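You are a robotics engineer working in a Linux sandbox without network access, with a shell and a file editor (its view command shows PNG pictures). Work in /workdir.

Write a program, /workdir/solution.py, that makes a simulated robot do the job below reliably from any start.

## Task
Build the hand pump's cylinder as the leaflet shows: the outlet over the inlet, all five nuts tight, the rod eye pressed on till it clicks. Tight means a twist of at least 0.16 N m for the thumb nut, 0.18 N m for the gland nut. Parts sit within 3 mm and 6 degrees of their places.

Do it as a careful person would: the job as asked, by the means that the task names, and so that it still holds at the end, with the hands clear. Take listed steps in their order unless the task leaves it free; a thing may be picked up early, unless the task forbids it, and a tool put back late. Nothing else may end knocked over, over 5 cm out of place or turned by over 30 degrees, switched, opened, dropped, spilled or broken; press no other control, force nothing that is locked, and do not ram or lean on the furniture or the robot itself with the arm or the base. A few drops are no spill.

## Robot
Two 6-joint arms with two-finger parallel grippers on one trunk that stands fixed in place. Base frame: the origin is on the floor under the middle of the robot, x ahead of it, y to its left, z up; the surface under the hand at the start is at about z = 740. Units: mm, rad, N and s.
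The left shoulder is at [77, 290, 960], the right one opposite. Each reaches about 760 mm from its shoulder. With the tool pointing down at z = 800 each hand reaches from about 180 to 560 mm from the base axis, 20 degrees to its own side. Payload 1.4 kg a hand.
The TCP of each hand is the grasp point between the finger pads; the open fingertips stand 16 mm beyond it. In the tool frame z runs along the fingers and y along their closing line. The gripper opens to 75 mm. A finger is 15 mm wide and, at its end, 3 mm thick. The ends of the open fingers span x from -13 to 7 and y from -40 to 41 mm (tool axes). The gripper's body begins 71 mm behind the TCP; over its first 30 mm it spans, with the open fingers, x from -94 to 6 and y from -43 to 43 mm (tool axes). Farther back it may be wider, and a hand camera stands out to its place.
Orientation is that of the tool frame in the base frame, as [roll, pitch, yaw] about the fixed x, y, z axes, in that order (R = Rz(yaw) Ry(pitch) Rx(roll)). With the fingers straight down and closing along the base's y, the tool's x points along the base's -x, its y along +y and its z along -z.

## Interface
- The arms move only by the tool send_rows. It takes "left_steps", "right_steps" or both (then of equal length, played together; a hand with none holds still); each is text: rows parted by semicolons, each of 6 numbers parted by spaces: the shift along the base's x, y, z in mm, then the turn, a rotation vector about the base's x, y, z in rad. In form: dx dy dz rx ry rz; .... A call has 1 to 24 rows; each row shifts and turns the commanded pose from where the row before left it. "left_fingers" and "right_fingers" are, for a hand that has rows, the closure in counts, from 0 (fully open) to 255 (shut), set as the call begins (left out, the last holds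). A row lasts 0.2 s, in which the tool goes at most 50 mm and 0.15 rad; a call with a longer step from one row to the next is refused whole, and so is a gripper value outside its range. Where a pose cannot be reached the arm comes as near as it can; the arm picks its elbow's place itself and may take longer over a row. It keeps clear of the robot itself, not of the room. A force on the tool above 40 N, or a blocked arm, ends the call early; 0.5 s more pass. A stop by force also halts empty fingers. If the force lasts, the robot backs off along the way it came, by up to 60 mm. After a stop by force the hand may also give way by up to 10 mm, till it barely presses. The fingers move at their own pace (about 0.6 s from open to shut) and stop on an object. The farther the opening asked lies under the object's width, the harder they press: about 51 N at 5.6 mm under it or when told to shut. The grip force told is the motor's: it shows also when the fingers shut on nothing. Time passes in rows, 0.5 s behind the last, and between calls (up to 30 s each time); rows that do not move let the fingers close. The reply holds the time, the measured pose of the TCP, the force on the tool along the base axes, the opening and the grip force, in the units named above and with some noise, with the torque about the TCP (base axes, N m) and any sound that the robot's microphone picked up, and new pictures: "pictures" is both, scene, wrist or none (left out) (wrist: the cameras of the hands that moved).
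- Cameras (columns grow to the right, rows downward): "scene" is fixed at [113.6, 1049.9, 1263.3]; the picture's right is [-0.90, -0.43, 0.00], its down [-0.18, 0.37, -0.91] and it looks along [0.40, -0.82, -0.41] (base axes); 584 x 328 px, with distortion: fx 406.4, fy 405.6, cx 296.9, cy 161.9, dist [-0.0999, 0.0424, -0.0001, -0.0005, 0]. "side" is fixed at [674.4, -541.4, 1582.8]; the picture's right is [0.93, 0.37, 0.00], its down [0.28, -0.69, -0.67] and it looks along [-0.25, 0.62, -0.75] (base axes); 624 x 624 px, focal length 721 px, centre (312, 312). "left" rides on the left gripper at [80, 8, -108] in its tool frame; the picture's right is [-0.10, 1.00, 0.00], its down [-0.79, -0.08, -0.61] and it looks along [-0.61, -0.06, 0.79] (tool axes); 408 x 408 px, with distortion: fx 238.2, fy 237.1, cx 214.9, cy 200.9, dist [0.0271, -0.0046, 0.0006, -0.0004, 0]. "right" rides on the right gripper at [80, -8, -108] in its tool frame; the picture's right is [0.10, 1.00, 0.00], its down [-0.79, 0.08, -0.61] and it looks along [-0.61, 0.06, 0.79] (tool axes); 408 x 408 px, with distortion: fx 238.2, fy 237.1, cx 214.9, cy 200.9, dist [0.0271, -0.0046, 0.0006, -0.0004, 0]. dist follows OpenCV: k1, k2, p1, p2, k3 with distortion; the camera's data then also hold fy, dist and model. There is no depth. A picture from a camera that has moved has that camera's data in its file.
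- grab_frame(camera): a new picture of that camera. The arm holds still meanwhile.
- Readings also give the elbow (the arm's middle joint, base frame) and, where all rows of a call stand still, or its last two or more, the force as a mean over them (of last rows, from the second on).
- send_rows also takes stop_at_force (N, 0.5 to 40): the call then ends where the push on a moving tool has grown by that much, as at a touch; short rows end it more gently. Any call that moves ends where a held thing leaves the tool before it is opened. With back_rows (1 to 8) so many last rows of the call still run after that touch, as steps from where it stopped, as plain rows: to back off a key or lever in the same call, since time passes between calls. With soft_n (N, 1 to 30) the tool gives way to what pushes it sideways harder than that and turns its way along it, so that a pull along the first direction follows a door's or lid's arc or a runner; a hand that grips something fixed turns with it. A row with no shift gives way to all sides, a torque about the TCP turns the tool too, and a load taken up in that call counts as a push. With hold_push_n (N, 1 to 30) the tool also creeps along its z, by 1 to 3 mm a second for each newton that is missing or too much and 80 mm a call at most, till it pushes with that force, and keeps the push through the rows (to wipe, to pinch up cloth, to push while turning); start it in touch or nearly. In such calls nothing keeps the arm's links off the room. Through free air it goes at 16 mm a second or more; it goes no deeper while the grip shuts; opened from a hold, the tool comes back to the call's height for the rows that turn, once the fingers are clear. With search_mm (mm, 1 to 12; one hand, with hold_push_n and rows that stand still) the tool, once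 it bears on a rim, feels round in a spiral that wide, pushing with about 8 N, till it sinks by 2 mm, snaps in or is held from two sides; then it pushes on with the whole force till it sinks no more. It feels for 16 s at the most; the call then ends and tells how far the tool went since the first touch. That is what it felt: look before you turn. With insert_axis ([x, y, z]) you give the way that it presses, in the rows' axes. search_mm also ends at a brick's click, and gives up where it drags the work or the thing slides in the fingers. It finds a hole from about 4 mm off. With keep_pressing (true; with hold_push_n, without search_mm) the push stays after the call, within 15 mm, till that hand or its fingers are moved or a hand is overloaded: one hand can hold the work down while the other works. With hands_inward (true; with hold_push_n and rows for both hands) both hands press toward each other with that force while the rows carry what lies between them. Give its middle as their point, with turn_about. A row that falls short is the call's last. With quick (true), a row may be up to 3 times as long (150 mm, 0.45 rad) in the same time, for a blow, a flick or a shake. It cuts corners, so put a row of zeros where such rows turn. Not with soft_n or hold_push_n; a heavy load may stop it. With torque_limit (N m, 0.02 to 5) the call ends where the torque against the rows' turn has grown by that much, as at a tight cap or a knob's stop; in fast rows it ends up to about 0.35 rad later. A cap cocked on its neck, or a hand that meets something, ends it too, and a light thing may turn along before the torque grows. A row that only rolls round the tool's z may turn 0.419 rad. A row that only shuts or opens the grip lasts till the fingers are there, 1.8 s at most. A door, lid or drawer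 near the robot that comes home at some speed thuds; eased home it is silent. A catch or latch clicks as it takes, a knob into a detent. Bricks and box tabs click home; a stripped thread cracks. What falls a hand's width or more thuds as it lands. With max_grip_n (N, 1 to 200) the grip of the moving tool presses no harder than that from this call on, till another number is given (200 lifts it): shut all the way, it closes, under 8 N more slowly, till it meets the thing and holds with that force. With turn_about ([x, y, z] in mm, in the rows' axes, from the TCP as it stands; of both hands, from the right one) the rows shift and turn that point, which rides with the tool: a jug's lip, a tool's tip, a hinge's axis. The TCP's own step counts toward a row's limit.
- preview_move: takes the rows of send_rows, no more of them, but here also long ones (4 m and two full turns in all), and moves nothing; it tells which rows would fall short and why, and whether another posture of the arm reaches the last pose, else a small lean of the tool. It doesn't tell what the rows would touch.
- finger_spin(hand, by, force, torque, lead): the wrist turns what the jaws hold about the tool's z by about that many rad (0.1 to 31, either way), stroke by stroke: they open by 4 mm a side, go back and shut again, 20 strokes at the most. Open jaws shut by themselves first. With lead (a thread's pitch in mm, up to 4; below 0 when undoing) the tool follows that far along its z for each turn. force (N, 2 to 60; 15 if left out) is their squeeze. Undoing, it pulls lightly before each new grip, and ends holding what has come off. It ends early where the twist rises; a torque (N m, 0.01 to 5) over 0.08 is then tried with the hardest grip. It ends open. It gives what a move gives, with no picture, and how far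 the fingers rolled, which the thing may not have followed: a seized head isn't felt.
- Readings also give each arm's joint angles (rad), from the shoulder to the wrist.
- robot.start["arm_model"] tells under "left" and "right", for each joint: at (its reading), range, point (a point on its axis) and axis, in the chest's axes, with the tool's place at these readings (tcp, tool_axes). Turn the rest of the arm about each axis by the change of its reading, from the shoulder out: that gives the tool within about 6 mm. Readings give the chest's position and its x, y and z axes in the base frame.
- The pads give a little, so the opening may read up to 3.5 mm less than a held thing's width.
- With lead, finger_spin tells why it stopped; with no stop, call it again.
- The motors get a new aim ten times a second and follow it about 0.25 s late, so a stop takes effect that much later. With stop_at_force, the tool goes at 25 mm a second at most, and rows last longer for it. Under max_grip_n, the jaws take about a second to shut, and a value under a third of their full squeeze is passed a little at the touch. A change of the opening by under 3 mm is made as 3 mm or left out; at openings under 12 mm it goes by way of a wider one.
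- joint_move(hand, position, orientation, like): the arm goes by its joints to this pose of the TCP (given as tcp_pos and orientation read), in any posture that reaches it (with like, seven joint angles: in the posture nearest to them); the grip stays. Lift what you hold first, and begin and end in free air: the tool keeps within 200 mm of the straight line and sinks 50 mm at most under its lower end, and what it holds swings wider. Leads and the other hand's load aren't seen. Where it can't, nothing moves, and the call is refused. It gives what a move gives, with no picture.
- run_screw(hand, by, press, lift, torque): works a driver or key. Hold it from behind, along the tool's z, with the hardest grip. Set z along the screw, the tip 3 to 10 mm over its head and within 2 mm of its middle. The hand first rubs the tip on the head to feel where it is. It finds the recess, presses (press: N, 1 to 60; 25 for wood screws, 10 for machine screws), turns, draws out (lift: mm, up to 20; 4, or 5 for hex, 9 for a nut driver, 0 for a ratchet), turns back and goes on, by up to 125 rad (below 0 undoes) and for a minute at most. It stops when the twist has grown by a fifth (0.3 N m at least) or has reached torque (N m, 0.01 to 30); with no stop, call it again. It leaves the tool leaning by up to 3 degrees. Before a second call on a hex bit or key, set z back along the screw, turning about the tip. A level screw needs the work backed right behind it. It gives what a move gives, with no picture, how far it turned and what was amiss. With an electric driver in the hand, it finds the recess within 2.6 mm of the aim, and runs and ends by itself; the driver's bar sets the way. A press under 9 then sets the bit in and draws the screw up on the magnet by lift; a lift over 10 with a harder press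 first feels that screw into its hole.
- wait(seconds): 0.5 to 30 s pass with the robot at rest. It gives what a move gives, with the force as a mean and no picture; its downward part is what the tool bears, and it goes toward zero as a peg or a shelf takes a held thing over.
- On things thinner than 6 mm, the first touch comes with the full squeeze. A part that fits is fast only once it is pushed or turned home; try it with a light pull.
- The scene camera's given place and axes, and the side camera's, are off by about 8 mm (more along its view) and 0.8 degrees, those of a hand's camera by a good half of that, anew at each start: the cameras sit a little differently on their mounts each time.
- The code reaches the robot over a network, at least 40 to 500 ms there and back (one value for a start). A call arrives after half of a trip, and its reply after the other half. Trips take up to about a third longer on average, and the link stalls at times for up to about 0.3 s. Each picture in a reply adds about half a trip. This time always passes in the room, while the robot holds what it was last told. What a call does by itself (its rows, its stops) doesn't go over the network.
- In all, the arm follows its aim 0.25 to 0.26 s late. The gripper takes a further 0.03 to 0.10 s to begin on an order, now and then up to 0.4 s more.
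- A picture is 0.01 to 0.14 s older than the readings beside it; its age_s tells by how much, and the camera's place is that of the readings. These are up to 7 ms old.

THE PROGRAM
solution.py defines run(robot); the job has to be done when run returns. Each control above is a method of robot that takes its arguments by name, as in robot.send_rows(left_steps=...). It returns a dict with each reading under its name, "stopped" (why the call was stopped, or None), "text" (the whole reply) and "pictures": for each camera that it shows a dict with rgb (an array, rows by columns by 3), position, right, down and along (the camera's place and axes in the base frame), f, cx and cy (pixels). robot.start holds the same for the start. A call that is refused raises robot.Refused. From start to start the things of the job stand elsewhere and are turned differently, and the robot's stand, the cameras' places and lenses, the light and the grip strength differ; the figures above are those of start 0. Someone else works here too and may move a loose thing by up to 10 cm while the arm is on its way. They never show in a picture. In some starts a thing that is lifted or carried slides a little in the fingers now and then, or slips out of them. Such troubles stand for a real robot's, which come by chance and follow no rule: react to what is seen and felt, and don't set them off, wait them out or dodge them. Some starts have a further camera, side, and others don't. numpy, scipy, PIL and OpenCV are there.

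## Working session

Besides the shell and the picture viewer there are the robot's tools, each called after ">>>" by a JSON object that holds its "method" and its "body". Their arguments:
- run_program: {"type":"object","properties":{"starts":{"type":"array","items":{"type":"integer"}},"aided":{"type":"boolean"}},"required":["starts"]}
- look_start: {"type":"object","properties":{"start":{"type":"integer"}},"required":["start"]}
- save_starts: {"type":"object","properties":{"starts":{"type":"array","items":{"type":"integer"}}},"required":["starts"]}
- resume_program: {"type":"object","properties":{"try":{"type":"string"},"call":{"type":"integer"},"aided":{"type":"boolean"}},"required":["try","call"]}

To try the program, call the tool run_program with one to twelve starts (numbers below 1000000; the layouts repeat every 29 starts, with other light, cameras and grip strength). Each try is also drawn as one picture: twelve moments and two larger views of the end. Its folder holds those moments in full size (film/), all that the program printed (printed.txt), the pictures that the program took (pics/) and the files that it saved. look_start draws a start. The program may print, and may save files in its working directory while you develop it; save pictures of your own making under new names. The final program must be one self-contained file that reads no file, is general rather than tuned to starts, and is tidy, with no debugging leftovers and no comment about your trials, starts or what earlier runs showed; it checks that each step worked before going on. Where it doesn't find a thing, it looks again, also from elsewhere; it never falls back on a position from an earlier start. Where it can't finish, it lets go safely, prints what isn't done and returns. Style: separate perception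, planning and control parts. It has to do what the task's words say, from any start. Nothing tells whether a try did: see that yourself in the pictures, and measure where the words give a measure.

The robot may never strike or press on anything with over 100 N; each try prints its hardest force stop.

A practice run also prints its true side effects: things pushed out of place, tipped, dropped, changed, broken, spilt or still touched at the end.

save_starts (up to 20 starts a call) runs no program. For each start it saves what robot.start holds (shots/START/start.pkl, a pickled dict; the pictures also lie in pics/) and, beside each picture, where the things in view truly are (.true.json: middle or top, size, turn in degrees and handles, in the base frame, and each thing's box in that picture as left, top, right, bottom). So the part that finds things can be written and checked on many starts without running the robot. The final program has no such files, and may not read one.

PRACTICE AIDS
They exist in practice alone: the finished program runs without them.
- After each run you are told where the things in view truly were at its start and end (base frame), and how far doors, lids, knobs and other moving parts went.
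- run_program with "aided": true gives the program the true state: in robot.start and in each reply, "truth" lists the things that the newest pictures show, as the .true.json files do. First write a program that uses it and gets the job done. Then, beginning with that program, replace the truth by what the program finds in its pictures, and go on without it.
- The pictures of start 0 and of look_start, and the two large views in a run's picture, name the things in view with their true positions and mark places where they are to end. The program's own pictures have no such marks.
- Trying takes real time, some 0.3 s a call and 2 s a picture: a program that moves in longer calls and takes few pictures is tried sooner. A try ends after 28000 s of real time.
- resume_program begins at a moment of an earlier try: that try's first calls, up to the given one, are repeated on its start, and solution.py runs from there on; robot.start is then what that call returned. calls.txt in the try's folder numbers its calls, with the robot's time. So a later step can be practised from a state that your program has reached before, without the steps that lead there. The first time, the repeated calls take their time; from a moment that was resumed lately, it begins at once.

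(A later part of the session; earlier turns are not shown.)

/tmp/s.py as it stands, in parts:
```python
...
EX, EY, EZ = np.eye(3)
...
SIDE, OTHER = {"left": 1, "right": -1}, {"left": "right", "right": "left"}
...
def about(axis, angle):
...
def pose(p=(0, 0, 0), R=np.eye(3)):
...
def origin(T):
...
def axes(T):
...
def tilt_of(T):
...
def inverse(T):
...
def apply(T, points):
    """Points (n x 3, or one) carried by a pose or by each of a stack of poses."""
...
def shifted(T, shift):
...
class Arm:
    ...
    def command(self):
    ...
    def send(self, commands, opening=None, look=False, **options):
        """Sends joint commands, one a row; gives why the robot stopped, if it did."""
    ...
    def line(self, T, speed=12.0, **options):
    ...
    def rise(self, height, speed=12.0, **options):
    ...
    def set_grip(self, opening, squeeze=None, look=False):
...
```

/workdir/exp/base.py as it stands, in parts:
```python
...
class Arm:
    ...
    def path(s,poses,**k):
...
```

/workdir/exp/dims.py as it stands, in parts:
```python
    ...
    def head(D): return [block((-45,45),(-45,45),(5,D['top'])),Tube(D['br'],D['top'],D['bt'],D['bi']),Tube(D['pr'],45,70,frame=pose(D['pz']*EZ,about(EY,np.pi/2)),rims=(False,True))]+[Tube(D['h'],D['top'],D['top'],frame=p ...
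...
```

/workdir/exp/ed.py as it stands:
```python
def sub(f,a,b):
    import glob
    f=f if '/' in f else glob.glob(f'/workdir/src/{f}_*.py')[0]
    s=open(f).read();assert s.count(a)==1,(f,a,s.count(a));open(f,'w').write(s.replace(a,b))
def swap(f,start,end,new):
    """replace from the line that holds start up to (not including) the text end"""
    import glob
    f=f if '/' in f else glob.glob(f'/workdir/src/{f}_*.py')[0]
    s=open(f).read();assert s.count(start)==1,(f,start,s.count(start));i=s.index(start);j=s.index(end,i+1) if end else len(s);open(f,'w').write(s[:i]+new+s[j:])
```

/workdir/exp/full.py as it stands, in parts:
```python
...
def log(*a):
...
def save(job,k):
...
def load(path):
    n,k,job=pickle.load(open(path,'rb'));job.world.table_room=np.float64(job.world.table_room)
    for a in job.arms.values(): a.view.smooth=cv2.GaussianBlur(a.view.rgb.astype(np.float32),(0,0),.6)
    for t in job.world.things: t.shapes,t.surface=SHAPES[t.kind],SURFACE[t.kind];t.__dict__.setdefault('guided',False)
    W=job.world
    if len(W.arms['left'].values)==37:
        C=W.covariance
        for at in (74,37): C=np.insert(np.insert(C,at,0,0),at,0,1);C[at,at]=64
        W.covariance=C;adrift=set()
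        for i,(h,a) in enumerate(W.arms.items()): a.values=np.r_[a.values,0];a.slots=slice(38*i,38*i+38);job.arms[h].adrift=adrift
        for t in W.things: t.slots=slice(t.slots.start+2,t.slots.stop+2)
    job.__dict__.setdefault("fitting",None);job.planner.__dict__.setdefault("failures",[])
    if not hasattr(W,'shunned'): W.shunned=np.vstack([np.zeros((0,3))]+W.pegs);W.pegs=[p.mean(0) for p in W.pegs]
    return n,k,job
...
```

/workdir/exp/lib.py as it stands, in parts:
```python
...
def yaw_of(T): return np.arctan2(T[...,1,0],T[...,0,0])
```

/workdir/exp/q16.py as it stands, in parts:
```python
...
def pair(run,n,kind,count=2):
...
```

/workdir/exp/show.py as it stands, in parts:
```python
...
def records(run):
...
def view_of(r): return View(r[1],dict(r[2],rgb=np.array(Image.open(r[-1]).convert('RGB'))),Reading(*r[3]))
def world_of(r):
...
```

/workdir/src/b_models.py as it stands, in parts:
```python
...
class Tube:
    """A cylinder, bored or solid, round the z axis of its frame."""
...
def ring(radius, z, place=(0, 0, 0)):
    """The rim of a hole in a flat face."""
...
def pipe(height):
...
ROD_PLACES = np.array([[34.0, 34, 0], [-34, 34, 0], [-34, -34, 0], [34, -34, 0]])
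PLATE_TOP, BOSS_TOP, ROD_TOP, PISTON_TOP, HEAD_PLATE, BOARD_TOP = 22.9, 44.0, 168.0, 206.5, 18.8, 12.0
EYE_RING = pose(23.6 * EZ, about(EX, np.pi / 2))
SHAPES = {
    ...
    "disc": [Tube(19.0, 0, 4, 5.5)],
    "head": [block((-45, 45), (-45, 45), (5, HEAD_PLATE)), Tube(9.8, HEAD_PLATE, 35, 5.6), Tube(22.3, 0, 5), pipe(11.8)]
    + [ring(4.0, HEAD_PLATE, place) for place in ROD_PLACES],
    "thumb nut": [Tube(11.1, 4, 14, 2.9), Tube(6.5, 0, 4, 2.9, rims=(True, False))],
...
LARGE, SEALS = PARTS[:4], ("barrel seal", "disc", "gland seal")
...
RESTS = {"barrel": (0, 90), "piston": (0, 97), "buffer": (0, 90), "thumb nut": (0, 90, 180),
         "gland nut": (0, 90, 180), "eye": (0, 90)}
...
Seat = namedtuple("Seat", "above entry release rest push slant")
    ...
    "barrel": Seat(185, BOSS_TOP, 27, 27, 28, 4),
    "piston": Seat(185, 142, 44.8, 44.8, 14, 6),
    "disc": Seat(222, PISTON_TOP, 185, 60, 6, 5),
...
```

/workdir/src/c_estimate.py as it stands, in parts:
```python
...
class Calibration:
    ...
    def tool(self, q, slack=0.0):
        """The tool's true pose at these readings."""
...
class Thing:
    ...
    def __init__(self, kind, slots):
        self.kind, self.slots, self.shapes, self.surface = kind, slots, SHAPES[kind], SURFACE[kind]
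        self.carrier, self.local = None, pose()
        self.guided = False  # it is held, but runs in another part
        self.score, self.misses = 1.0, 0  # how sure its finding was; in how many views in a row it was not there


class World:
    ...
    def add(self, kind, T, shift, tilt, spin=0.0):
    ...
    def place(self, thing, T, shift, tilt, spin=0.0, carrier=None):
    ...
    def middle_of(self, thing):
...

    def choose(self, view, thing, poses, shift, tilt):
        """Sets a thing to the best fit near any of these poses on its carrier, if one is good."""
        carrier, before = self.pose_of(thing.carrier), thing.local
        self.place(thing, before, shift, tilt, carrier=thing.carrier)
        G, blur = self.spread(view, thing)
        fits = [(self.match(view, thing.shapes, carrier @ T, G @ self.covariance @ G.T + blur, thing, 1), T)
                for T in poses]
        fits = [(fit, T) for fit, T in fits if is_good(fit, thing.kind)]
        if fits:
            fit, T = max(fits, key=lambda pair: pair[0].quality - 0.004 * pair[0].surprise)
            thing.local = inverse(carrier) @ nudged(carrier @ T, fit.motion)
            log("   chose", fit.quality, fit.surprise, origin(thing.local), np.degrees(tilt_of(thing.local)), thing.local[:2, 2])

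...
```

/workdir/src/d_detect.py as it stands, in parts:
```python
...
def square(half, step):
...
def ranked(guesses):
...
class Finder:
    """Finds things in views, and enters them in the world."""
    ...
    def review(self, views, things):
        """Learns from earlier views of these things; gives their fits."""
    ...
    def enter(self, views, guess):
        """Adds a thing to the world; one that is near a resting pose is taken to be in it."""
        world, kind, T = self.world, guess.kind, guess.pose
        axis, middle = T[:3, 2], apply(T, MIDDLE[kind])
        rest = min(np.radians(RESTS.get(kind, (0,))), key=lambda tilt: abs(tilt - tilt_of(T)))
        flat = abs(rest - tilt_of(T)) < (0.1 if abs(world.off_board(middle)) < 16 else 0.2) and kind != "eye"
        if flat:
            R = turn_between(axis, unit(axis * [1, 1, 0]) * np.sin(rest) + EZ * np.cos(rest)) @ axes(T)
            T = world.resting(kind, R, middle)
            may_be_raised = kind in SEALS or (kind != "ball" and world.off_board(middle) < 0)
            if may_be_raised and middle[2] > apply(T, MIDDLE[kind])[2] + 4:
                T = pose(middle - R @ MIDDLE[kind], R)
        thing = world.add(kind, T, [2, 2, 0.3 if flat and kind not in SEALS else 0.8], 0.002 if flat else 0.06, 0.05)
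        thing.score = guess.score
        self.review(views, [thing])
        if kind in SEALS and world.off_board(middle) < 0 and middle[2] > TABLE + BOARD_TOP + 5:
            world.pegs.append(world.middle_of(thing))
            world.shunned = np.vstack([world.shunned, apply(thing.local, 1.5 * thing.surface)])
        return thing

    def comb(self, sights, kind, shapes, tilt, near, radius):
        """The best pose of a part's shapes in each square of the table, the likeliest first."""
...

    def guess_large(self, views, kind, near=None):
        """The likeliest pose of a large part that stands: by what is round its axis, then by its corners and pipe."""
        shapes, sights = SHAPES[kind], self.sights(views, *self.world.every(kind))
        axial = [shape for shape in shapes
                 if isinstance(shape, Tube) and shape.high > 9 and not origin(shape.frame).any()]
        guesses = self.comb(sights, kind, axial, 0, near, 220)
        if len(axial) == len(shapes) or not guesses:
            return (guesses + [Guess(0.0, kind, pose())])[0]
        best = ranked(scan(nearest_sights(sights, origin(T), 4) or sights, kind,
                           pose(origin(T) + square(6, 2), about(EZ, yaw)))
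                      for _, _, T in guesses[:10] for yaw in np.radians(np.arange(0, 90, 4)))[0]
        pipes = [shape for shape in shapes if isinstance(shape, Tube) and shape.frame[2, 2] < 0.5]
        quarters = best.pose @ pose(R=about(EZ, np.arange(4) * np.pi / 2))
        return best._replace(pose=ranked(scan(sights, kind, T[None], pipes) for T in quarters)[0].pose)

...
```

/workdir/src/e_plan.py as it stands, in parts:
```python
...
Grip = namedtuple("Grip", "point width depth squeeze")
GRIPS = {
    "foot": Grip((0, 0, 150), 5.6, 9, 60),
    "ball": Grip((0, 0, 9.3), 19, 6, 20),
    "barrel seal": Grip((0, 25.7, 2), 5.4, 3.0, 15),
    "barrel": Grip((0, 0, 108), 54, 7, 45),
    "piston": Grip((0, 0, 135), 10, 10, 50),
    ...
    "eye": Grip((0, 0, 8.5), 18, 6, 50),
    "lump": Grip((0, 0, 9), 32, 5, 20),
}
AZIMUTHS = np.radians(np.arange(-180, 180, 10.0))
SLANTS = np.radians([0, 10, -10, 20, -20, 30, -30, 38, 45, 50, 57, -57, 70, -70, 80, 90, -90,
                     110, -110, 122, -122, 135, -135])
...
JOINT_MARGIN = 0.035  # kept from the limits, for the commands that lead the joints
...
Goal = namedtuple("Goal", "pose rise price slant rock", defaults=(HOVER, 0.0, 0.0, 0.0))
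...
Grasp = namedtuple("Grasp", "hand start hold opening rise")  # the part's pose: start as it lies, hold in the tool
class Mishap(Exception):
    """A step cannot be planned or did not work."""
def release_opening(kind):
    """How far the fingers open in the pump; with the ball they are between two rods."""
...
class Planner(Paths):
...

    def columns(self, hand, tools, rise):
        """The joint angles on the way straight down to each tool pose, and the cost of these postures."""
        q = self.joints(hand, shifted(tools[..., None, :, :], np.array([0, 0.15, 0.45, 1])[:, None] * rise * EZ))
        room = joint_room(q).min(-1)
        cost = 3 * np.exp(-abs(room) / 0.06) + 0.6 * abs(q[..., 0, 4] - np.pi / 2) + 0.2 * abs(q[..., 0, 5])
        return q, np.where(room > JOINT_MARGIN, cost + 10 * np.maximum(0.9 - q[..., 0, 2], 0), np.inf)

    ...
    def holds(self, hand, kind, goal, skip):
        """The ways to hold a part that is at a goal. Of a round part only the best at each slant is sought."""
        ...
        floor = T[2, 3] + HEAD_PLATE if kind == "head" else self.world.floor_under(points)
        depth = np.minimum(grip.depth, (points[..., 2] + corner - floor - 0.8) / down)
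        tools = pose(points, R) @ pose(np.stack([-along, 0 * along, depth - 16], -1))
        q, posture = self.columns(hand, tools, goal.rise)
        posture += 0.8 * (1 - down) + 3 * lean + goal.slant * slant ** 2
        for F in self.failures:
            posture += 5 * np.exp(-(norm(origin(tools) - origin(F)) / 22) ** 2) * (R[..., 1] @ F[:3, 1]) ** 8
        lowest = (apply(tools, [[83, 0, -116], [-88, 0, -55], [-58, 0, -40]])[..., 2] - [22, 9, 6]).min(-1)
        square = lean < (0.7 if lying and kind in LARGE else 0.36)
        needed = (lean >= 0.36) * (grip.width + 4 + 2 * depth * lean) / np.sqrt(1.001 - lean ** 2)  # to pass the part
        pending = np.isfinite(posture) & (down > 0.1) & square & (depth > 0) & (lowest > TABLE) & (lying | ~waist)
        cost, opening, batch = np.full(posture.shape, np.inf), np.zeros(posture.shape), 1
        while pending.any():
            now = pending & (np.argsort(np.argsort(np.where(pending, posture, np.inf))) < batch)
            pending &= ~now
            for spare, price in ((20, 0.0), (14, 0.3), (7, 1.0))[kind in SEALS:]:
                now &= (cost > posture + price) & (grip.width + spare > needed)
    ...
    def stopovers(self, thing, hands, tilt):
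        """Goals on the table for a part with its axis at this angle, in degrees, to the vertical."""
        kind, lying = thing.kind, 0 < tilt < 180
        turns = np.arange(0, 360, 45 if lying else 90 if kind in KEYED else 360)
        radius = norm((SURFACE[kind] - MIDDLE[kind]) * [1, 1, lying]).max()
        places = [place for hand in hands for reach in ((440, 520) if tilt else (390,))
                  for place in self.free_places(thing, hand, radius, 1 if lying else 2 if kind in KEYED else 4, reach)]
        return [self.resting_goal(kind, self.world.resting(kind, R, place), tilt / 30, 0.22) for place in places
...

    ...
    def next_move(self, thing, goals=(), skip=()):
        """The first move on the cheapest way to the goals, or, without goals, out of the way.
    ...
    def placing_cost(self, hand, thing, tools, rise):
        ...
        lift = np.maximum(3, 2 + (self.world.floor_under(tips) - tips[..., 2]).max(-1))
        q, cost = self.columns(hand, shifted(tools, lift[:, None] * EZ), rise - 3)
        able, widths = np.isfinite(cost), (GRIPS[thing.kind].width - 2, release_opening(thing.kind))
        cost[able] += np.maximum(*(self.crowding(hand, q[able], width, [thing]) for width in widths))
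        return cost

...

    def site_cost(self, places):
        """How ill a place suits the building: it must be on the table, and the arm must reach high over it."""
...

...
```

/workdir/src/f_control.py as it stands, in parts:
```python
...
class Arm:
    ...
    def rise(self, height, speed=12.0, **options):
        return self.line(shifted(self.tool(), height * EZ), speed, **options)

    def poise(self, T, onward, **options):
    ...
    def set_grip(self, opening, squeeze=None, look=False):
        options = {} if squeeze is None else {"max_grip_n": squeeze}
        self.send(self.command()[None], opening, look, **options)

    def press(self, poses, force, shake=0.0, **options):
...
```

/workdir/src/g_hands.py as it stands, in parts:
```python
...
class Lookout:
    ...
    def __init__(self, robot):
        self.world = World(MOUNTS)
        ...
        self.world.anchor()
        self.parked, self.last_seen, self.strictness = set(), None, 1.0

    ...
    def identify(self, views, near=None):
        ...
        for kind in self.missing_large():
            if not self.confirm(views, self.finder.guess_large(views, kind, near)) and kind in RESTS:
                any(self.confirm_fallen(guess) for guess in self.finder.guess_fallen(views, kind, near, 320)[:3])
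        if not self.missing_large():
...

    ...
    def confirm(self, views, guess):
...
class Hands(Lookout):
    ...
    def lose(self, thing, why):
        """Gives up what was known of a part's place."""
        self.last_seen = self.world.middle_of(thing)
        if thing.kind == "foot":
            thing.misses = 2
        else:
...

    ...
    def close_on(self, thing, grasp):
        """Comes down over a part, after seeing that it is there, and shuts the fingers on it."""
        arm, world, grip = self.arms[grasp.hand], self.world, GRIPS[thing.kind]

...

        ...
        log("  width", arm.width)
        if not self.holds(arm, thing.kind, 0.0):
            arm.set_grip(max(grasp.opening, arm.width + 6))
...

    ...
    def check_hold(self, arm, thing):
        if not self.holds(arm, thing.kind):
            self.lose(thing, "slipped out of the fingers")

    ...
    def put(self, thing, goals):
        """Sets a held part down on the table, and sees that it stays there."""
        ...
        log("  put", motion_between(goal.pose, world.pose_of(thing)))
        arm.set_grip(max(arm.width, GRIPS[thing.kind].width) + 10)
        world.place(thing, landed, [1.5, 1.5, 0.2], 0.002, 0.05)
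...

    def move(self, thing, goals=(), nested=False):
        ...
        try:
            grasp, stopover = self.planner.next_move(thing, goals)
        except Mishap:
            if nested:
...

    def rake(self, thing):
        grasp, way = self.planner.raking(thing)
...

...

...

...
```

>>> {"method": "run_program", "body": {"starts": [70,71,74,76,79,87]}}

```text
start 70: the program ran to its end; ended at 2623 s after 1045 calls; force stops 0; side effects: none; picture: runs/045_start70/film.png
truly, at the start (base frame, mm): valve ball middle [649.0, -208.0, 749.0], turned -68.0 degrees; barrel seal middle [552.0, -1.0, 762.0], turned 14.0 degrees; clear barrel middle [415.0, 404.0, 797.0], turned -151.0 degrees; pump piston middle [266.0, 367.0, 821.0], turned -85.0 degrees; valve disc middle [574.0, -83.0, 762.0], turned 14.0 degrees; cylinder head middle [375.0, 263.0, 757.0], turned -149.0 degrees; gland seal middle [490.0, 0.0, 762.0], turned 14.0 degrees; rubber buffer middle [421.0, -102.0, 757.0], turned -73.0 degrees; thumb nut middle [642.0, -157.0, 750.0], turned 129.0 degrees; thumb nut middle [363.0, -75.0, 747.0], turned 111.0 degrees; thumb nut middle [675.0, -118.0, 747.0], turned -99.0 degrees; thumb nut middle [369.0, 88.0, 747.0], turned 6.0 degrees; gland nut middle [581.0, 238.0, 748.0], turned -49.0 degrees; rod eye middle [413.0, -12.0, 761.0], turned -58.0 degrees; cylinder foot middle [477.0, 148.0, 824.0], turned -76.0 degrees; parts board middle [512.0, -83.0, 752.0], turned -76.0 degrees
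truly, at the end (base frame, mm): valve ball middle [338.0, 137.0, 772.0], turned -27.0 degrees; barrel seal middle [337.0, 137.0, 765.0], turned 33.0 degrees; clear barrel middle [336.0, 138.0, 825.0], turned -174.0 degrees; pump piston middle [336.0, 138.0, 865.0], turned -113.0 degrees; valve disc middle [337.0, 138.0, 802.0], turned 63.0 degrees; cylinder head middle [334.0, 126.0, 895.0], turned -101.0 degrees; gland seal middle [337.0, 137.0, 915.0], turned 23.0 degrees; rubber buffer middle [336.0, 138.0, 926.0], turned -52.0 degrees; thumb nut middle [377.0, 165.0, 903.0], turned 27.0 degrees; thumb nut middle [364.0, 98.0, 903.0], turned 140.0 degrees; thumb nut middle [310.0, 177.0, 903.0], turned -71.0 degrees; thumb nut middle [297.0, 110.0, 903.0], turned -160.0 degrees; gland nut middle [336.0, 138.0, 913.0], turned -96.0 degrees; rod eye middle [336.0, 138.0, 953.0], turned -90.0 degrees; cylinder foot middle [335.0, 125.0, 824.0], turned -100.0 degrees; parts board middle [511.0, -82.0, 752.0], turned -76.0 degrees
the left arm was stopped on its way: stopped in row 21 (left hand): the held thing left the tool; the commanded pose is now the measured one.
the thumb nut slipped out of the fingers.
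the piston cannot be placed as it is held.
the piston cannot be placed as it is held.
the thumb nut is not where it was.
The cylinder is built.

start 71: the program ran to its end; ended at 2093 s after 849 calls; force stops 0; side effects: none; picture: runs/045_start71/film.png
truly, at the start (base frame, mm): valve ball middle [374.0, -133.0, 749.0], turned -141.0 degrees; barrel seal middle [547.0, 60.0, 762.0], turned 2.0 degrees; clear barrel middle [485.0, 332.0, 797.0], turned 127.0 degrees; pump piston middle [365.0, 251.0, 821.0], turned 3.0 degrees; valve disc middle [553.0, -25.0, 762.0], turned 2.0 degrees; cylinder head middle [451.0, 469.0, 757.0], turned 26.0 degrees; gland seal middle [487.0, 72.0, 762.0], turned 2.0 degrees; rubber buffer middle [643.0, 140.0, 745.0], turned -13.0 degrees; thumb nut middle [667.0, -76.0, 747.0], turned 85.0 degrees; thumb nut middle [618.0, 228.0, 747.0], turned -109.0 degrees; thumb nut middle [648.0, 37.0, 747.0], turned -65.0 degrees; thumb nut middle [464.0, -216.0, 747.0], turned -86.0 degrees; gland nut middle [403.0, 70.0, 760.0], turned 23.0 degrees; rod eye middle [624.0, 87.0, 749.0], turned 1.0 degrees; cylinder foot middle [504.0, 190.0, 824.0], turned -84.0 degrees; parts board middle [492.0, -13.0, 752.0], turned -88.0 degrees
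truly, at the end (base frame, mm): valve ball middle [385.0, 238.0, 772.0], turned 84.0 degrees; barrel seal middle [385.0, 238.0, 765.0], turned 33.0 degrees; clear barrel middle [385.0, 239.0, 825.0], turned 134.0 degrees; pump piston middle [385.0, 238.0, 865.0], turned 1.0 degrees; valve disc middle [385.0, 239.0, 802.0], turned 31.0 degrees; cylinder head middle [387.0, 226.0, 895.0], turned -77.0 degrees; gland seal middle [385.0, 238.0, 915.0], turned 20.0 degrees; rubber buffer middle [385.0, 239.0, 926.0], turned -3.0 degrees; thumb nut middle [360.0, 197.0, 903.0], turned 125.0 degrees; thumb nut middle [426.0, 213.0, 903.0], turned -129.0 degrees; thumb nut middle [344.0, 263.0, 903.0], turned -86.0 degrees; thumb nut middle [410.0, 279.0, 903.0], turned 67.0 degrees; gland nut middle [384.0, 238.0, 913.0], turned 36.0 degrees; rod eye middle [385.0, 238.0, 953.0], turned -167.0 degrees; cylinder foot middle [388.0, 226.0, 824.0], turned -77.0 degrees
the thumb nut is not where it was.
The cylinder is built.

start 74: the program ran to its end; ended at 2258 s after 935 calls; force stops 1, the hardest at 40 N; side effects: none; picture: runs/045_start74/film.png
truly, at the start (base frame, mm): valve ball middle [691.0, -69.0, 749.0], turned 16.0 degrees; barrel seal middle [552.0, -67.0, 762.0], turned 34.0 degrees; clear barrel middle [673.0, 190.0, 797.0], turned 13.0 degrees; pump piston middle [486.0, 260.0, 821.0], turned 158.0 degrees; valve disc middle [602.0, -136.0, 762.0], turned 34.0 degrees; cylinder head middle [324.0, 299.0, 757.0], turned -98.0 degrees; gland seal middle [494.0, -89.0, 762.0], turned 34.0 degrees; rubber buffer middle [655.0, 89.0, 745.0], turned -137.0 degrees; thumb nut middle [374.0, 52.0, 747.0], turned -7.0 degrees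; thumb nut middle [423.0, 172.0, 747.0], turned -178.0 degrees; thumb nut middle [392.0, 123.0, 747.0], turned 79.0 degrees; thumb nut middle [693.0, -31.0, 747.0], turned -174.0 degrees; gland nut middle [402.0, -94.0, 748.0], turned -135.0 degrees; rod eye middle [505.0, -237.0, 761.0], turned 131.0 degrees; cylinder foot middle [525.0, 103.0, 824.0], turned -75.0 degrees
truly, at the end (base frame, mm): valve ball middle [367.0, 184.0, 772.0], turned 75.0 degrees; barrel seal middle [366.0, 183.0, 765.0], turned 43.0 degrees; clear barrel middle [367.0, 183.0, 825.0], turned 40.0 degrees; pump piston middle [367.0, 184.0, 865.0], turned 146.0 degrees; valve disc middle [367.0, 185.0, 802.0], turned 92.0 degrees; cylinder head middle [371.0, 172.0, 895.0], turned -70.0 degrees; gland seal middle [367.0, 184.0, 915.0], turned 30.0 degrees; rubber buffer middle [366.0, 184.0, 926.0], turned -122.0 degrees; thumb nut middle [323.0, 203.0, 903.0], turned 91.0 degrees; thumb nut middle [410.0, 164.0, 903.0], turned 133.0 degrees; thumb nut middle [386.0, 227.0, 903.0], turned 140.0 degrees; thumb nut middle [347.0, 140.0, 903.0], turned -140.0 degrees; gland nut middle [367.0, 184.0, 913.0], turned -107.0 degrees; rod eye middle [367.0, 184.0, 953.0], turned 163.0 degrees; cylinder foot middle [371.0, 172.0, 824.0], turned -69.0 degrees; parts board middle [544.0, -158.0, 752.0], turned -56.0 degrees
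the barrel was stopped on its way in: stopped in row 1 (left hand): the force on the tool passed its limit at 40 N (the readings are from after the stop); the commanded pose is now the measured one.
the barrel is not yet home.
the thumb nut is to be looked for where it was drawn.
The cylinder is built.

start 76: the program ran to its end; ended at 889 s after 287 calls; force stops 0; side effects: none; picture: runs/045_start76/film.png
truly, at the start (base frame, mm): valve ball middle [525.0, -157.0, 749.0], turned -167.0 degrees; barrel seal middle [481.0, -91.0, 762.0], turned -31.0 degrees; clear barrel middle [374.0, 132.0, 797.0], turned 89.0 degrees; pump piston middle [595.0, 178.0, 821.0], turned 21.0 degrees; valve disc middle [440.0, -165.0, 762.0], turned -31.0 degrees; cylinder head middle [652.0, 329.0, 757.0], turned -126.0 degrees; gland seal middle [437.0, -47.0, 762.0], turned -31.0 degrees; rubber buffer middle [427.0, -268.0, 752.0], turned -158.0 degrees; thumb nut middle [339.0, -275.0, 747.0], turned 128.0 degrees; thumb nut middle [219.0, -89.0, 747.0], turned 43.0 degrees; thumb nut middle [242.0, -184.0, 747.0], turned -156.0 degrees; thumb nut middle [563.0, -30.0, 747.0], turned 174.0 degrees; gland nut middle [267.0, -62.0, 748.0], turned -139.0 degrees; rod eye middle [592.0, -133.0, 749.0], turned -109.0 degrees; cylinder foot middle [519.0, 64.0, 824.0], turned -121.0 degrees; parts board middle [396.0, -121.0, 752.0], turned -121.0 degrees
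truly, at the end (base frame, mm): valve ball middle [363.0, 133.0, 772.0], turned 27.0 degrees; barrel seal middle [364.0, 132.0, 765.0], turned -52.0 degrees; clear barrel middle [362.0, 132.0, 825.0], turned 69.0 degrees; pump piston middle [362.0, 132.0, 865.0], turned -4.0 degrees; valve disc middle [363.0, 132.0, 802.0], turned -8.0 degrees; cylinder head middle [544.0, 300.0, 757.0], turned 59.0 degrees; gland seal middle [437.0, -47.0, 762.0], turned -31.0 degrees; rubber buffer middle [427.0, -268.0, 752.0], turned -158.0 degrees; thumb nut middle [339.0, -275.0, 747.0], turned 128.0 degrees; thumb nut middle [219.0, -89.0, 747.0], turned 43.0 degrees; thumb nut middle [242.0, -184.0, 747.0], turned -156.0 degrees; thumb nut middle [563.0, -30.0, 747.0], turned 174.0 degrees; gland nut middle [267.0, -62.0, 748.0], turned -139.0 degrees; rod eye middle [592.0, -133.0, 749.0], turned -109.0 degrees; cylinder foot middle [354.0, 124.0, 824.0], turned -140.0 degrees; parts board middle [396.0, -121.0, 752.0], turned -121.0 degrees
the left arm was stopped on its way: stopped in row 11 (left hand): the held thing left the tool; the commanded pose is now the measured one.
the head slipped out of the fingers.
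the head is not where it was.
the head is not where it was.
the head is not where it was.
the head is not where it was.
the head is not where it was.
the head is not where it was.
the head is not where it was.
the head is not where it was.
the head is not where it was.
the head is not where it was.
Stopped: a step failed too often.
Not done: fit head, fit thumb nut, run down thumb nut, fit thumb nut, run down thumb nut, fit thumb nut, run down thumb nut, fit thumb nut, run down thumb nut, tighten thumb nut, fit gland seal, fit gland nut, run down gland nut, tighten gland nut, fit buffer, fit eye.

start 79: the program ran to its end; ended at 2259 s after 969 calls; force stops 0; side effects: none; picture: runs/045_start79/film.png
truly, at the start (base frame, mm): valve ball middle [320.0, -99.0, 749.0], turned -59.0 degrees; barrel seal middle [549.0, -70.0, 762.0], turned 47.0 degrees; clear barrel middle [261.0, -43.0, 797.0], turned -53.0 degrees; pump piston middle [261.0, 389.0, 821.0], turned -51.0 degrees; valve disc middle [613.0, -127.0, 762.0], turned 47.0 degrees; cylinder head middle [276.0, 232.0, 757.0], turned 166.0 degrees; gland seal middle [497.0, -104.0, 762.0], turned 47.0 degrees; rubber buffer middle [483.0, -342.0, 745.0], turned 116.0 degrees; thumb nut middle [417.0, -257.0, 747.0], turned 50.0 degrees; thumb nut middle [597.0, -309.0, 747.0], turned -178.0 degrees; thumb nut middle [391.0, -178.0, 747.0], turned -102.0 degrees; thumb nut middle [456.0, -308.0, 747.0], turned -99.0 degrees; gland nut middle [488.0, 171.0, 748.0], turned -38.0 degrees; rod eye middle [521.0, -14.0, 749.0], turned -121.0 degrees; cylinder foot middle [408.0, 71.0, 824.0], turned -57.0 degrees; pump leaflet middle [578.0, 402.0, 873.0], turned -56.0 degrees
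truly, at the end (base frame, mm): valve ball middle [320.0, 98.0, 772.0], turned 9.0 degrees; barrel seal middle [321.0, 98.0, 765.0], turned 68.0 degrees; clear barrel middle [320.0, 98.0, 825.0], turned -45.0 degrees; pump piston middle [319.0, 98.0, 865.0], turned -115.0 degrees; valve disc middle [320.0, 98.0, 802.0], turned 64.0 degrees; cylinder head middle [327.0, 88.0, 895.0], turned -53.0 degrees; gland seal middle [319.0, 97.0, 915.0], turned 57.0 degrees; rubber buffer middle [319.0, 99.0, 926.0], turned 148.0 degrees; thumb nut middle [273.0, 104.0, 903.0], turned 23.0 degrees; thumb nut middle [314.0, 50.0, 903.0], turned -95.0 degrees; thumb nut middle [368.0, 92.0, 903.0], turned -122.0 degrees; thumb nut middle [327.0, 146.0, 903.0], turned -32.0 degrees; gland nut middle [320.0, 98.0, 913.0], turned -72.0 degrees; rod eye middle [319.0, 98.0, 953.0], turned -176.0 degrees; cylinder foot middle [328.0, 88.0, 824.0], turned -53.0 degrees; pump leaflet middle [578.0, 402.0, 873.0], turned -56.0 degrees
the piston cannot be placed as it is held.
the buffer is not where it was.
the lump is to be looked for where it was put.
The cylinder is built.

start 87: the program ran to its end; ended at 2817 s after 1000 calls; force stops 0; side effects: none; picture: runs/045_start87/film.png
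truly, at the start (base frame, mm): valve ball middle [638.0, 112.0, 749.0], turned -70.0 degrees; barrel seal middle [531.0, -42.0, 762.0], turned 0.0 degrees; clear barrel middle [494.0, 402.0, 797.0], turned -146.0 degrees; pump piston middle [616.0, 47.0, 821.0], turned -174.0 degrees; valve disc middle [532.0, -127.0, 762.0], turned 0.0 degrees; cylinder head middle [338.0, 382.0, 757.0], turned 146.0 degrees; gland seal middle [471.0, -27.0, 762.0], turned 0.0 degrees; rubber buffer middle [706.0, -151.0, 745.0], turned 75.0 degrees; thumb nut middle [353.0, -60.0, 747.0], turned -4.0 degrees; thumb nut middle [345.0, -239.0, 747.0], turned -176.0 degrees; thumb nut middle [482.0, -219.0, 759.0], turned 160.0 degrees; thumb nut middle [357.0, 100.0, 747.0], turned -175.0 degrees; gland nut middle [415.0, -265.0, 748.0], turned 58.0 degrees; rod eye middle [401.0, -175.0, 761.0], turned 140.0 degrees; cylinder foot middle [494.0, 121.0, 824.0], turned -90.0 degrees; parts board middle [472.0, -112.0, 752.0], turned -90.0 degrees
truly, at the end (base frame, mm): valve ball middle [375.0, 213.0, 772.0], turned -89.0 degrees; barrel seal middle [375.0, 212.0, 765.0], turned 36.0 degrees; clear barrel middle [375.0, 213.0, 825.0], turned -152.0 degrees; pump piston middle [375.0, 213.0, 865.0], turned -159.0 degrees; valve disc middle [374.0, 213.0, 802.0], turned -21.0 degrees; cylinder head middle [376.0, 200.0, 895.0], turned -85.0 degrees; gland seal middle [375.0, 213.0, 915.0], turned 32.0 degrees; rubber buffer middle [374.0, 213.0, 926.0], turned 144.0 degrees; thumb nut middle [339.0, 244.0, 903.0], turned -16.0 degrees; thumb nut middle [406.0, 249.0, 903.0], turned -109.0 degrees; thumb nut middle [345.0, 176.0, 903.0], turned -161.0 degrees; thumb nut middle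 [412.0, 182.0, 903.0], turned -33.0 degrees; gland nut middle [375.0, 213.0, 913.0], turned 80.0 degrees; rod eye middle [375.0, 213.0, 953.0], turned -123.0 degrees; cylinder foot middle [377.0, 200.0, 824.0], turned -85.0 degrees; parts board middle [472.0, -112.0, 752.0], turned -90.0 degrees
the thumb nut is not where it was.
the thumb nut slipped out of the fingers.
the thumb nut slipped out of the fingers.
the left arm was stopped on its way: stopped in row 6 (left hand): the held thing left the tool; the commanded pose is now the measured one.
the gland nut slipped out of the fingers.
The cylinder is built.
```

```bash
cd /workdir && cp solution.py old/solution_045.py && cp -r src old/src_045 && cd runs/045_start76 && ls pics | tail -12 | tr '\n' ' ' && python -c "
from PIL import Image;import glob,os
P=sorted(glob.glob('pics/*_left.png'),key=lambda p:int(os.path.basename(p).split('_')[0]))[-4:]
c=Image.new('RGB',(408*3,408))
for i,p in enumerate([P[0],P[2],P[3]]): c.paste(Image.open(p),(408*i,0))
c.save('/workdir/v/a.png')"; cat pics/$(ls pics | grep json | tail -1) | tr -d ' \n' | cut -c1-600
```

```text
326_left.json 326_left.png 328_left.json 328_left.png 329_left.json 329_left.png 330_left.json 330_left.png 331_left.json 331_left.png 333_left.json 333_left.png {"position":[541.5,349.9,931.0],"right":[0.9974,0.056,-0.0473],"down":[0.0716,-0.883,0.464],"along":[-0.0158,-0.4661,-0.8846],"f":238.2,"cx":214.9,"cy":200.9,"fy":237.1,"dist":[0.0271,-0.0046,0.0006,-0.0004,0],"model":"radial","age_s":0.029}
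```

View /workdir/v/a.png

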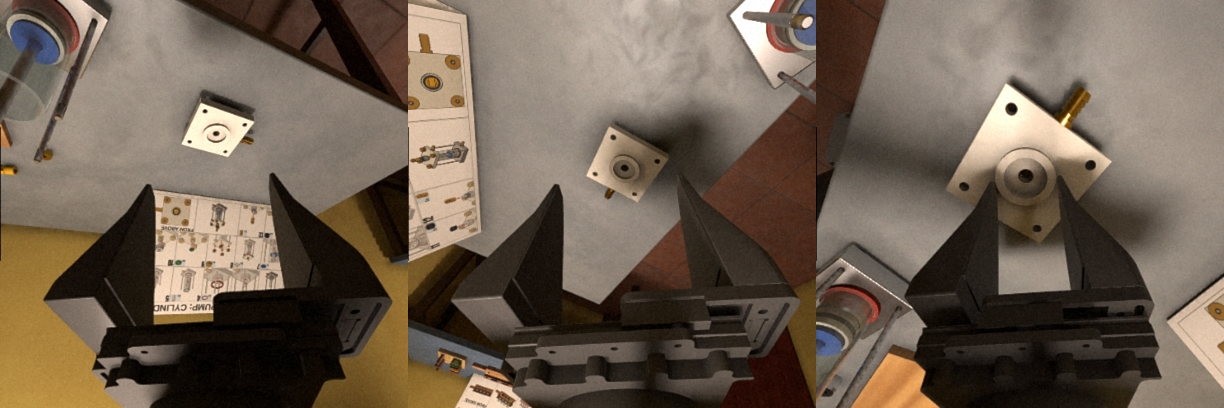

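```bash
cd /workdir/exp && export OMP_NUM_THREADS=1 && free -m | head -2; cat /sys/fs/cgroup/memory.max /sys/fs/cgroup/memory.peak 2>/dev/null; grep -n "def bare_outline" -A14 ../src/c_estimate.py; cat > p3.py <<'E'
from ed import *
# models
sub('b','''Tube(9.8, HEAD_PLATE, 35, 5.6), Tube(22.3, 0, 5), pipe(11.8)]
    + [ring(4.0, HEAD_PLATE, place) for place in ROD_PLACES],''','''Tube(9.8, HEAD_PLATE, 35, 5.6), Tube(22.3, 0, 5, 14.9),
             OUTLET] + [ring(4.0, z, place) for place in ROD_PLACES for z in (5, HEAD_PLATE)],''')
sub('b','EYE_RING = pose(23.6 * EZ, about(EX, np.pi / 2))','EYE_RING, OUTLET = pose(23.6 * EZ, about(EX, np.pi / 2)), pipe(11.8)')
sub('c','''        self.guided = False  # it is held''','''        self.handle = kind  # the name of the grip by which it is taken
        self.guided = False  # it is held''')
# detection
sub('d','rest = min(np.radians(RESTS.get(kind, (0,))), key','rest = min(np.radians(RESTS.get(kind, (0, 180))), key')
sub('d','def guess_large(self, views, kind, near=None):','def guess_large(self, views, kind, near=None, tilt=0):')
sub('d','''                 if isinstance(shape, Tube) and shape.high > 9 and not origin(shape.frame).any()]
        guesses = self.comb(sights, kind, axial, 0, near, 220)''','''                 if isinstance(shape, Tube) and (shape.high > 9) == (tilt == 0) and not origin(shape.frame).any()]
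        guesses = self.comb(sights, kind, axial, tilt, near, 220)''')
sub('d','pose(origin(T) + square(6, 2), about(EZ, yaw)))','pose(origin(T) + square(6, 2), about(EZ, yaw) @ axes(T)))')
sub('g','''            if not self.confirm(views, self.finder.guess_large(views, kind, near)) and kind in RESTS:
''','''            tilts = (0, 180) if kind == "head" and kind in self.lost else (0,)
            standing = ranked(self.finder.guess_large(views, kind, near, tilt) for tilt in tilts)[0]
            if not self.confirm(views, standing) and kind in RESTS:
''')
sub('g','self.parked, self.last_seen, self.strictness = set(), None, 1.0','self.parked, self.lost, self.last_seen, self.strictness = set(), set(), None, 1.0')
sub('g','''        self.last_seen = self.world.middle_of(thing)
        if thing.kind == "foot":''','''        self.last_seen = self.world.middle_of(thing)
        self.lost.add(thing.kind)
        if thing.kind == "foot":''')
# planning
sub('e','''    "lump": Grip((0, 0, 9), 32, 5, 20),
''','''    "lump": Grip((0, 0, 9), 32, 5, 20),
    "outlet": Grip((0, 0, 63), 11.2, 7, 6),
''')
sub('e','def columns(self, hand, tools, rise):','def columns(self, hand, tools, rise, margin=JOINT_MARGIN):')
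sub('e','3 * np.exp(-abs(room) / 0.06) + 0.6','3 * np.exp(-room.clip(margin) / 0.06) + 0.6')
sub('e','np.where(room > JOINT_MARGIN, cost + 10','np.where(room > margin, cost + 10')
sub('e','shifted(tools, lift[:, None] * EZ), rise - 3)','shifted(tools, lift[:, None] * EZ), rise - 3, -0.02)')
sub('e','square = lean < (0.7 if lying and kind in LARGE else 0.36)','square = lean < (0.7 if lying and kind in (*LARGE, "outlet") else 0.36)')
sub('e','kind, lying = thing.kind, 0 < tilt < 180','kind, lying = thing.kind, tilt % 180 > 0')
sub('e','(GRIPS[thing.kind].width - 2, release_opening(thing.kind))','(GRIPS[thing.handle].width - 2, release_opening(thing.handle))')
sub('e','''    def site_cost(self, places):''','''    def outlet_grasp(self, head):
        """The grasp of the head's pipe, with room to lift it until the head hangs free."""
        goal = Goal(head.local @ OUTLET.frame, 120.0)
        hand, found = min(((hand, self.holds(hand, "outlet", goal, [])) for hand in SIDE),
                          key=lambda pair: pair[1].cost.min())
        way = np.unravel_index(found.cost.argmin(), found.cost.shape)
        self.dbg = found.cost[way], np.degrees(SLANTS[way[0]]), found.tools[way][2, 1]
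        if not np.isfinite(found.cost[way]):
            raise Mishap("no way to turn the head over")
        return Grasp(hand, head.local, inverse(found.tools[way]) @ head.local, found.opening[way], goal.rise)

    def site_cost(self, places):''')
sub('b','Seat(185, 142, 44.8, 44.8, 14, 6)','Seat(185, 142, 44.8, 44.8, 14, 4.5)')
# control
sub('f','''        return self.line(shifted(self.tool(), height * EZ), speed, **options)
''','''        """Goes straight up, and on again after one stop."""
        goal = shifted(self.tool(), height * EZ)
        return self.line(goal, speed, **options) and self.line(goal, speed, **options)
''')
sub('f','''        self.send(self.command()[None], opening, look, **options)
''','''        if self.send(self.command()[None], opening, look, **options):  # a stop also halts the fingers
            self.send(self.command()[None], opening, look, **options)
''')
sub('g','self.arms[grasp.hand], self.world, GRIPS[thing.kind]','self.arms[grasp.hand], self.world, GRIPS[thing.handle]')
sub('g','if not self.holds(arm, thing.kind, 0.0):','if not self.holds(arm, thing.handle, 0.0):')
sub('g','if not self.holds(arm, thing.kind):','if not self.holds(arm, thing.handle):')
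sub('g','max(arm.width, GRIPS[thing.kind].width) + 10','max(arm.width, GRIPS[thing.handle].width) + 10')
sub('g','''        try:
            grasp, stopover = self.planner.next_move(thing, goals)''','''        if thing.kind == "head" and tilt_of(thing.local) > 2:
            return self.turn_over(thing)
        try:
            grasp, stopover = self.planner.next_move(thing, goals)''')
sub('g','''    def rake(self, thing):''','''    def turn_over(self, head):
        """Lifts the overturned head by its pipe, so lightly that it swings down, and sets it down the other way up."""
        grasp, head.handle = self.planner.outlet_grasp(head), "outlet"
        arm, world = self.arms[grasp.hand], self.world
        log("turn over", grasp.hand, np.array(self.planner.dbg))
        self.close_on(head, grasp)
        pivot = apply(grasp.hold @ OUTLET.frame, GRIPS["outlet"].point)
        swung = pose(pivot, about(EY, np.radians(np.arange(-120, 121, 8)))) @ pose(-pivot) @ grasp.hold
        heights = apply(arm.tool(), origin(swung))[:, 2]
        world.place(head, swung[heights.argmin()], 3.0, 0.07, 0.07, arm.hand)
        arm.rise(grasp.rise, 6.0, free=False)
        arm.set_grip(0, GRIPS["head"].squeeze, look=True)
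        self.check_hold(arm, head)
        world.choose(arm.view, head, swung[heights < np.median(heights) + 5], 3.0, 0.07, 0.07)
        self.put(head, self.planner.stopovers(head, [arm.hand], -60))

    def rake(self, thing):''')
sub('c','def choose(self, view, thing, poses, shift, tilt):','def choose(self, view, thing, poses, shift, tilt, spin=0.0):')
sub('c','self.place(thing, before, shift, tilt, carrier=thing.carrier)','self.place(thing, before, shift, tilt, spin, thing.carrier)')
E
PYTHONPATH=. python p3.py; sed -i 's/job.planner.__dict__.setdefault("failures",\[\])/job.planner.__dict__.setdefault("failures",[]);job.__dict__.setdefault("lost",set());[t.__dict__.setdefault("handle",t.kind) for t in W.things]/' full.py
cat > q49.py <<'E'
from show import *
for run,a,b in (('043_start36',134,137),('043_start38',856,859),('043_start41',491,494),('043_start30',407,413),('043_start29',111,117)):
    R=records(run);rr=[r for r in R if a<=r[0]<=b and 'head' not in [t[0] for t in r[5]]][:3];W,v=world_of(rr[-1]);V=[view_of(r) for r in rr];W.table_room+=100;F=Finder(W)
    tr=[t for r in rr for t in r[6] if t['name']=='cylinder head'][-1];m=np.array(tr['centre'])
    G=[F.guess_large(V,'head',m,t) for t in (0,180)]
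    th=F.enter(V,ranked(G)[0])
    print(run,m,tr['yaw'],tr['tilt'],[(round(float(g.score),2),apply(g.pose,[12.5,0,17.5]).round().tolist(),int(np.degrees(yaw_of(g.pose)))) for g in G],[f.quality.round(2).item() for f in F.review(V,[th])])
E
time python q49.py
```

```text
               total        used        free      shared  buff/cache   available
Mem:            3984         354        3656          13         197        3630
121:def bare_outline(view, camera, shapes, T, spacing):
122-    """The outline of shapes at a pose with nothing else in the way, a point every so many pixels."""
123-    eye = apply(inverse(T), origin(camera))
124-    pieces = [shape.edges(eye, max(norm(eye), 90) / view.focal[0] * spacing) for shape in shapes]
125-    points, directions = joined(pieces)
126-    source = np.repeat(np.arange(len(pieces)), [len(piece[0]) for piece in pieces])
127-    shown = np.ones(len(points), bool)
128-    for k, shape in enumerate(shapes if len(shapes) > 1 else ()):
129-        shown &= (source == k) | ~shape.hides(points, eye, -0.4)
130-    return Outline(apply(T, points[shown]), directions[shown] @ axes(T).T)
131-
132-
133-def moved(outline, pivot, motion):
134-    R = turn(motion[3:])
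135-    return Outline((outline.points - pivot) @ R.T + pivot + motion[:3], outline.directions @ R.T)
043_start36 [560. 164. 757.] -128.0 180 [(0.24, [566.0, 172.0, 758.0], -127), (0.45, [564.0, 168.0, 758.0], -128)] [0.75, 0.7, 0.78]
043_start38 [327. 513. 757.] -169.0 180 [(0.23, [326.0, 513.0, 758.0], -167), (0.5, [325.0, 513.0, 758.0], -168)] [0.82, 0.83, 0.78]
043_start41 [490. 234. 757.] -67.0 180 [(0.27, [497.0, 229.0, 758.0], -65), (0.38, [488.0, 234.0, 758.0], -66)] [0.71, 0.67, 0.77]
043_start30 [561. 187. 757.] -33.0 0 [(0.51, [560.0, 189.0, 758.0], -33), (0.09, [712.0, 10.0, 758.0], -140)] [0.8, 0.77, 0.81]
043_start29 [343. 375. 757.] 108.0 0 [(0.52, [343.0, 370.0, 758.0], 105), (0.07, [190.0, 367.0, 758.0], 3)] [0.82, 0.91, 0.89]
real	0m24.545s
user	0m23.155s
sys	0m0.481s
```

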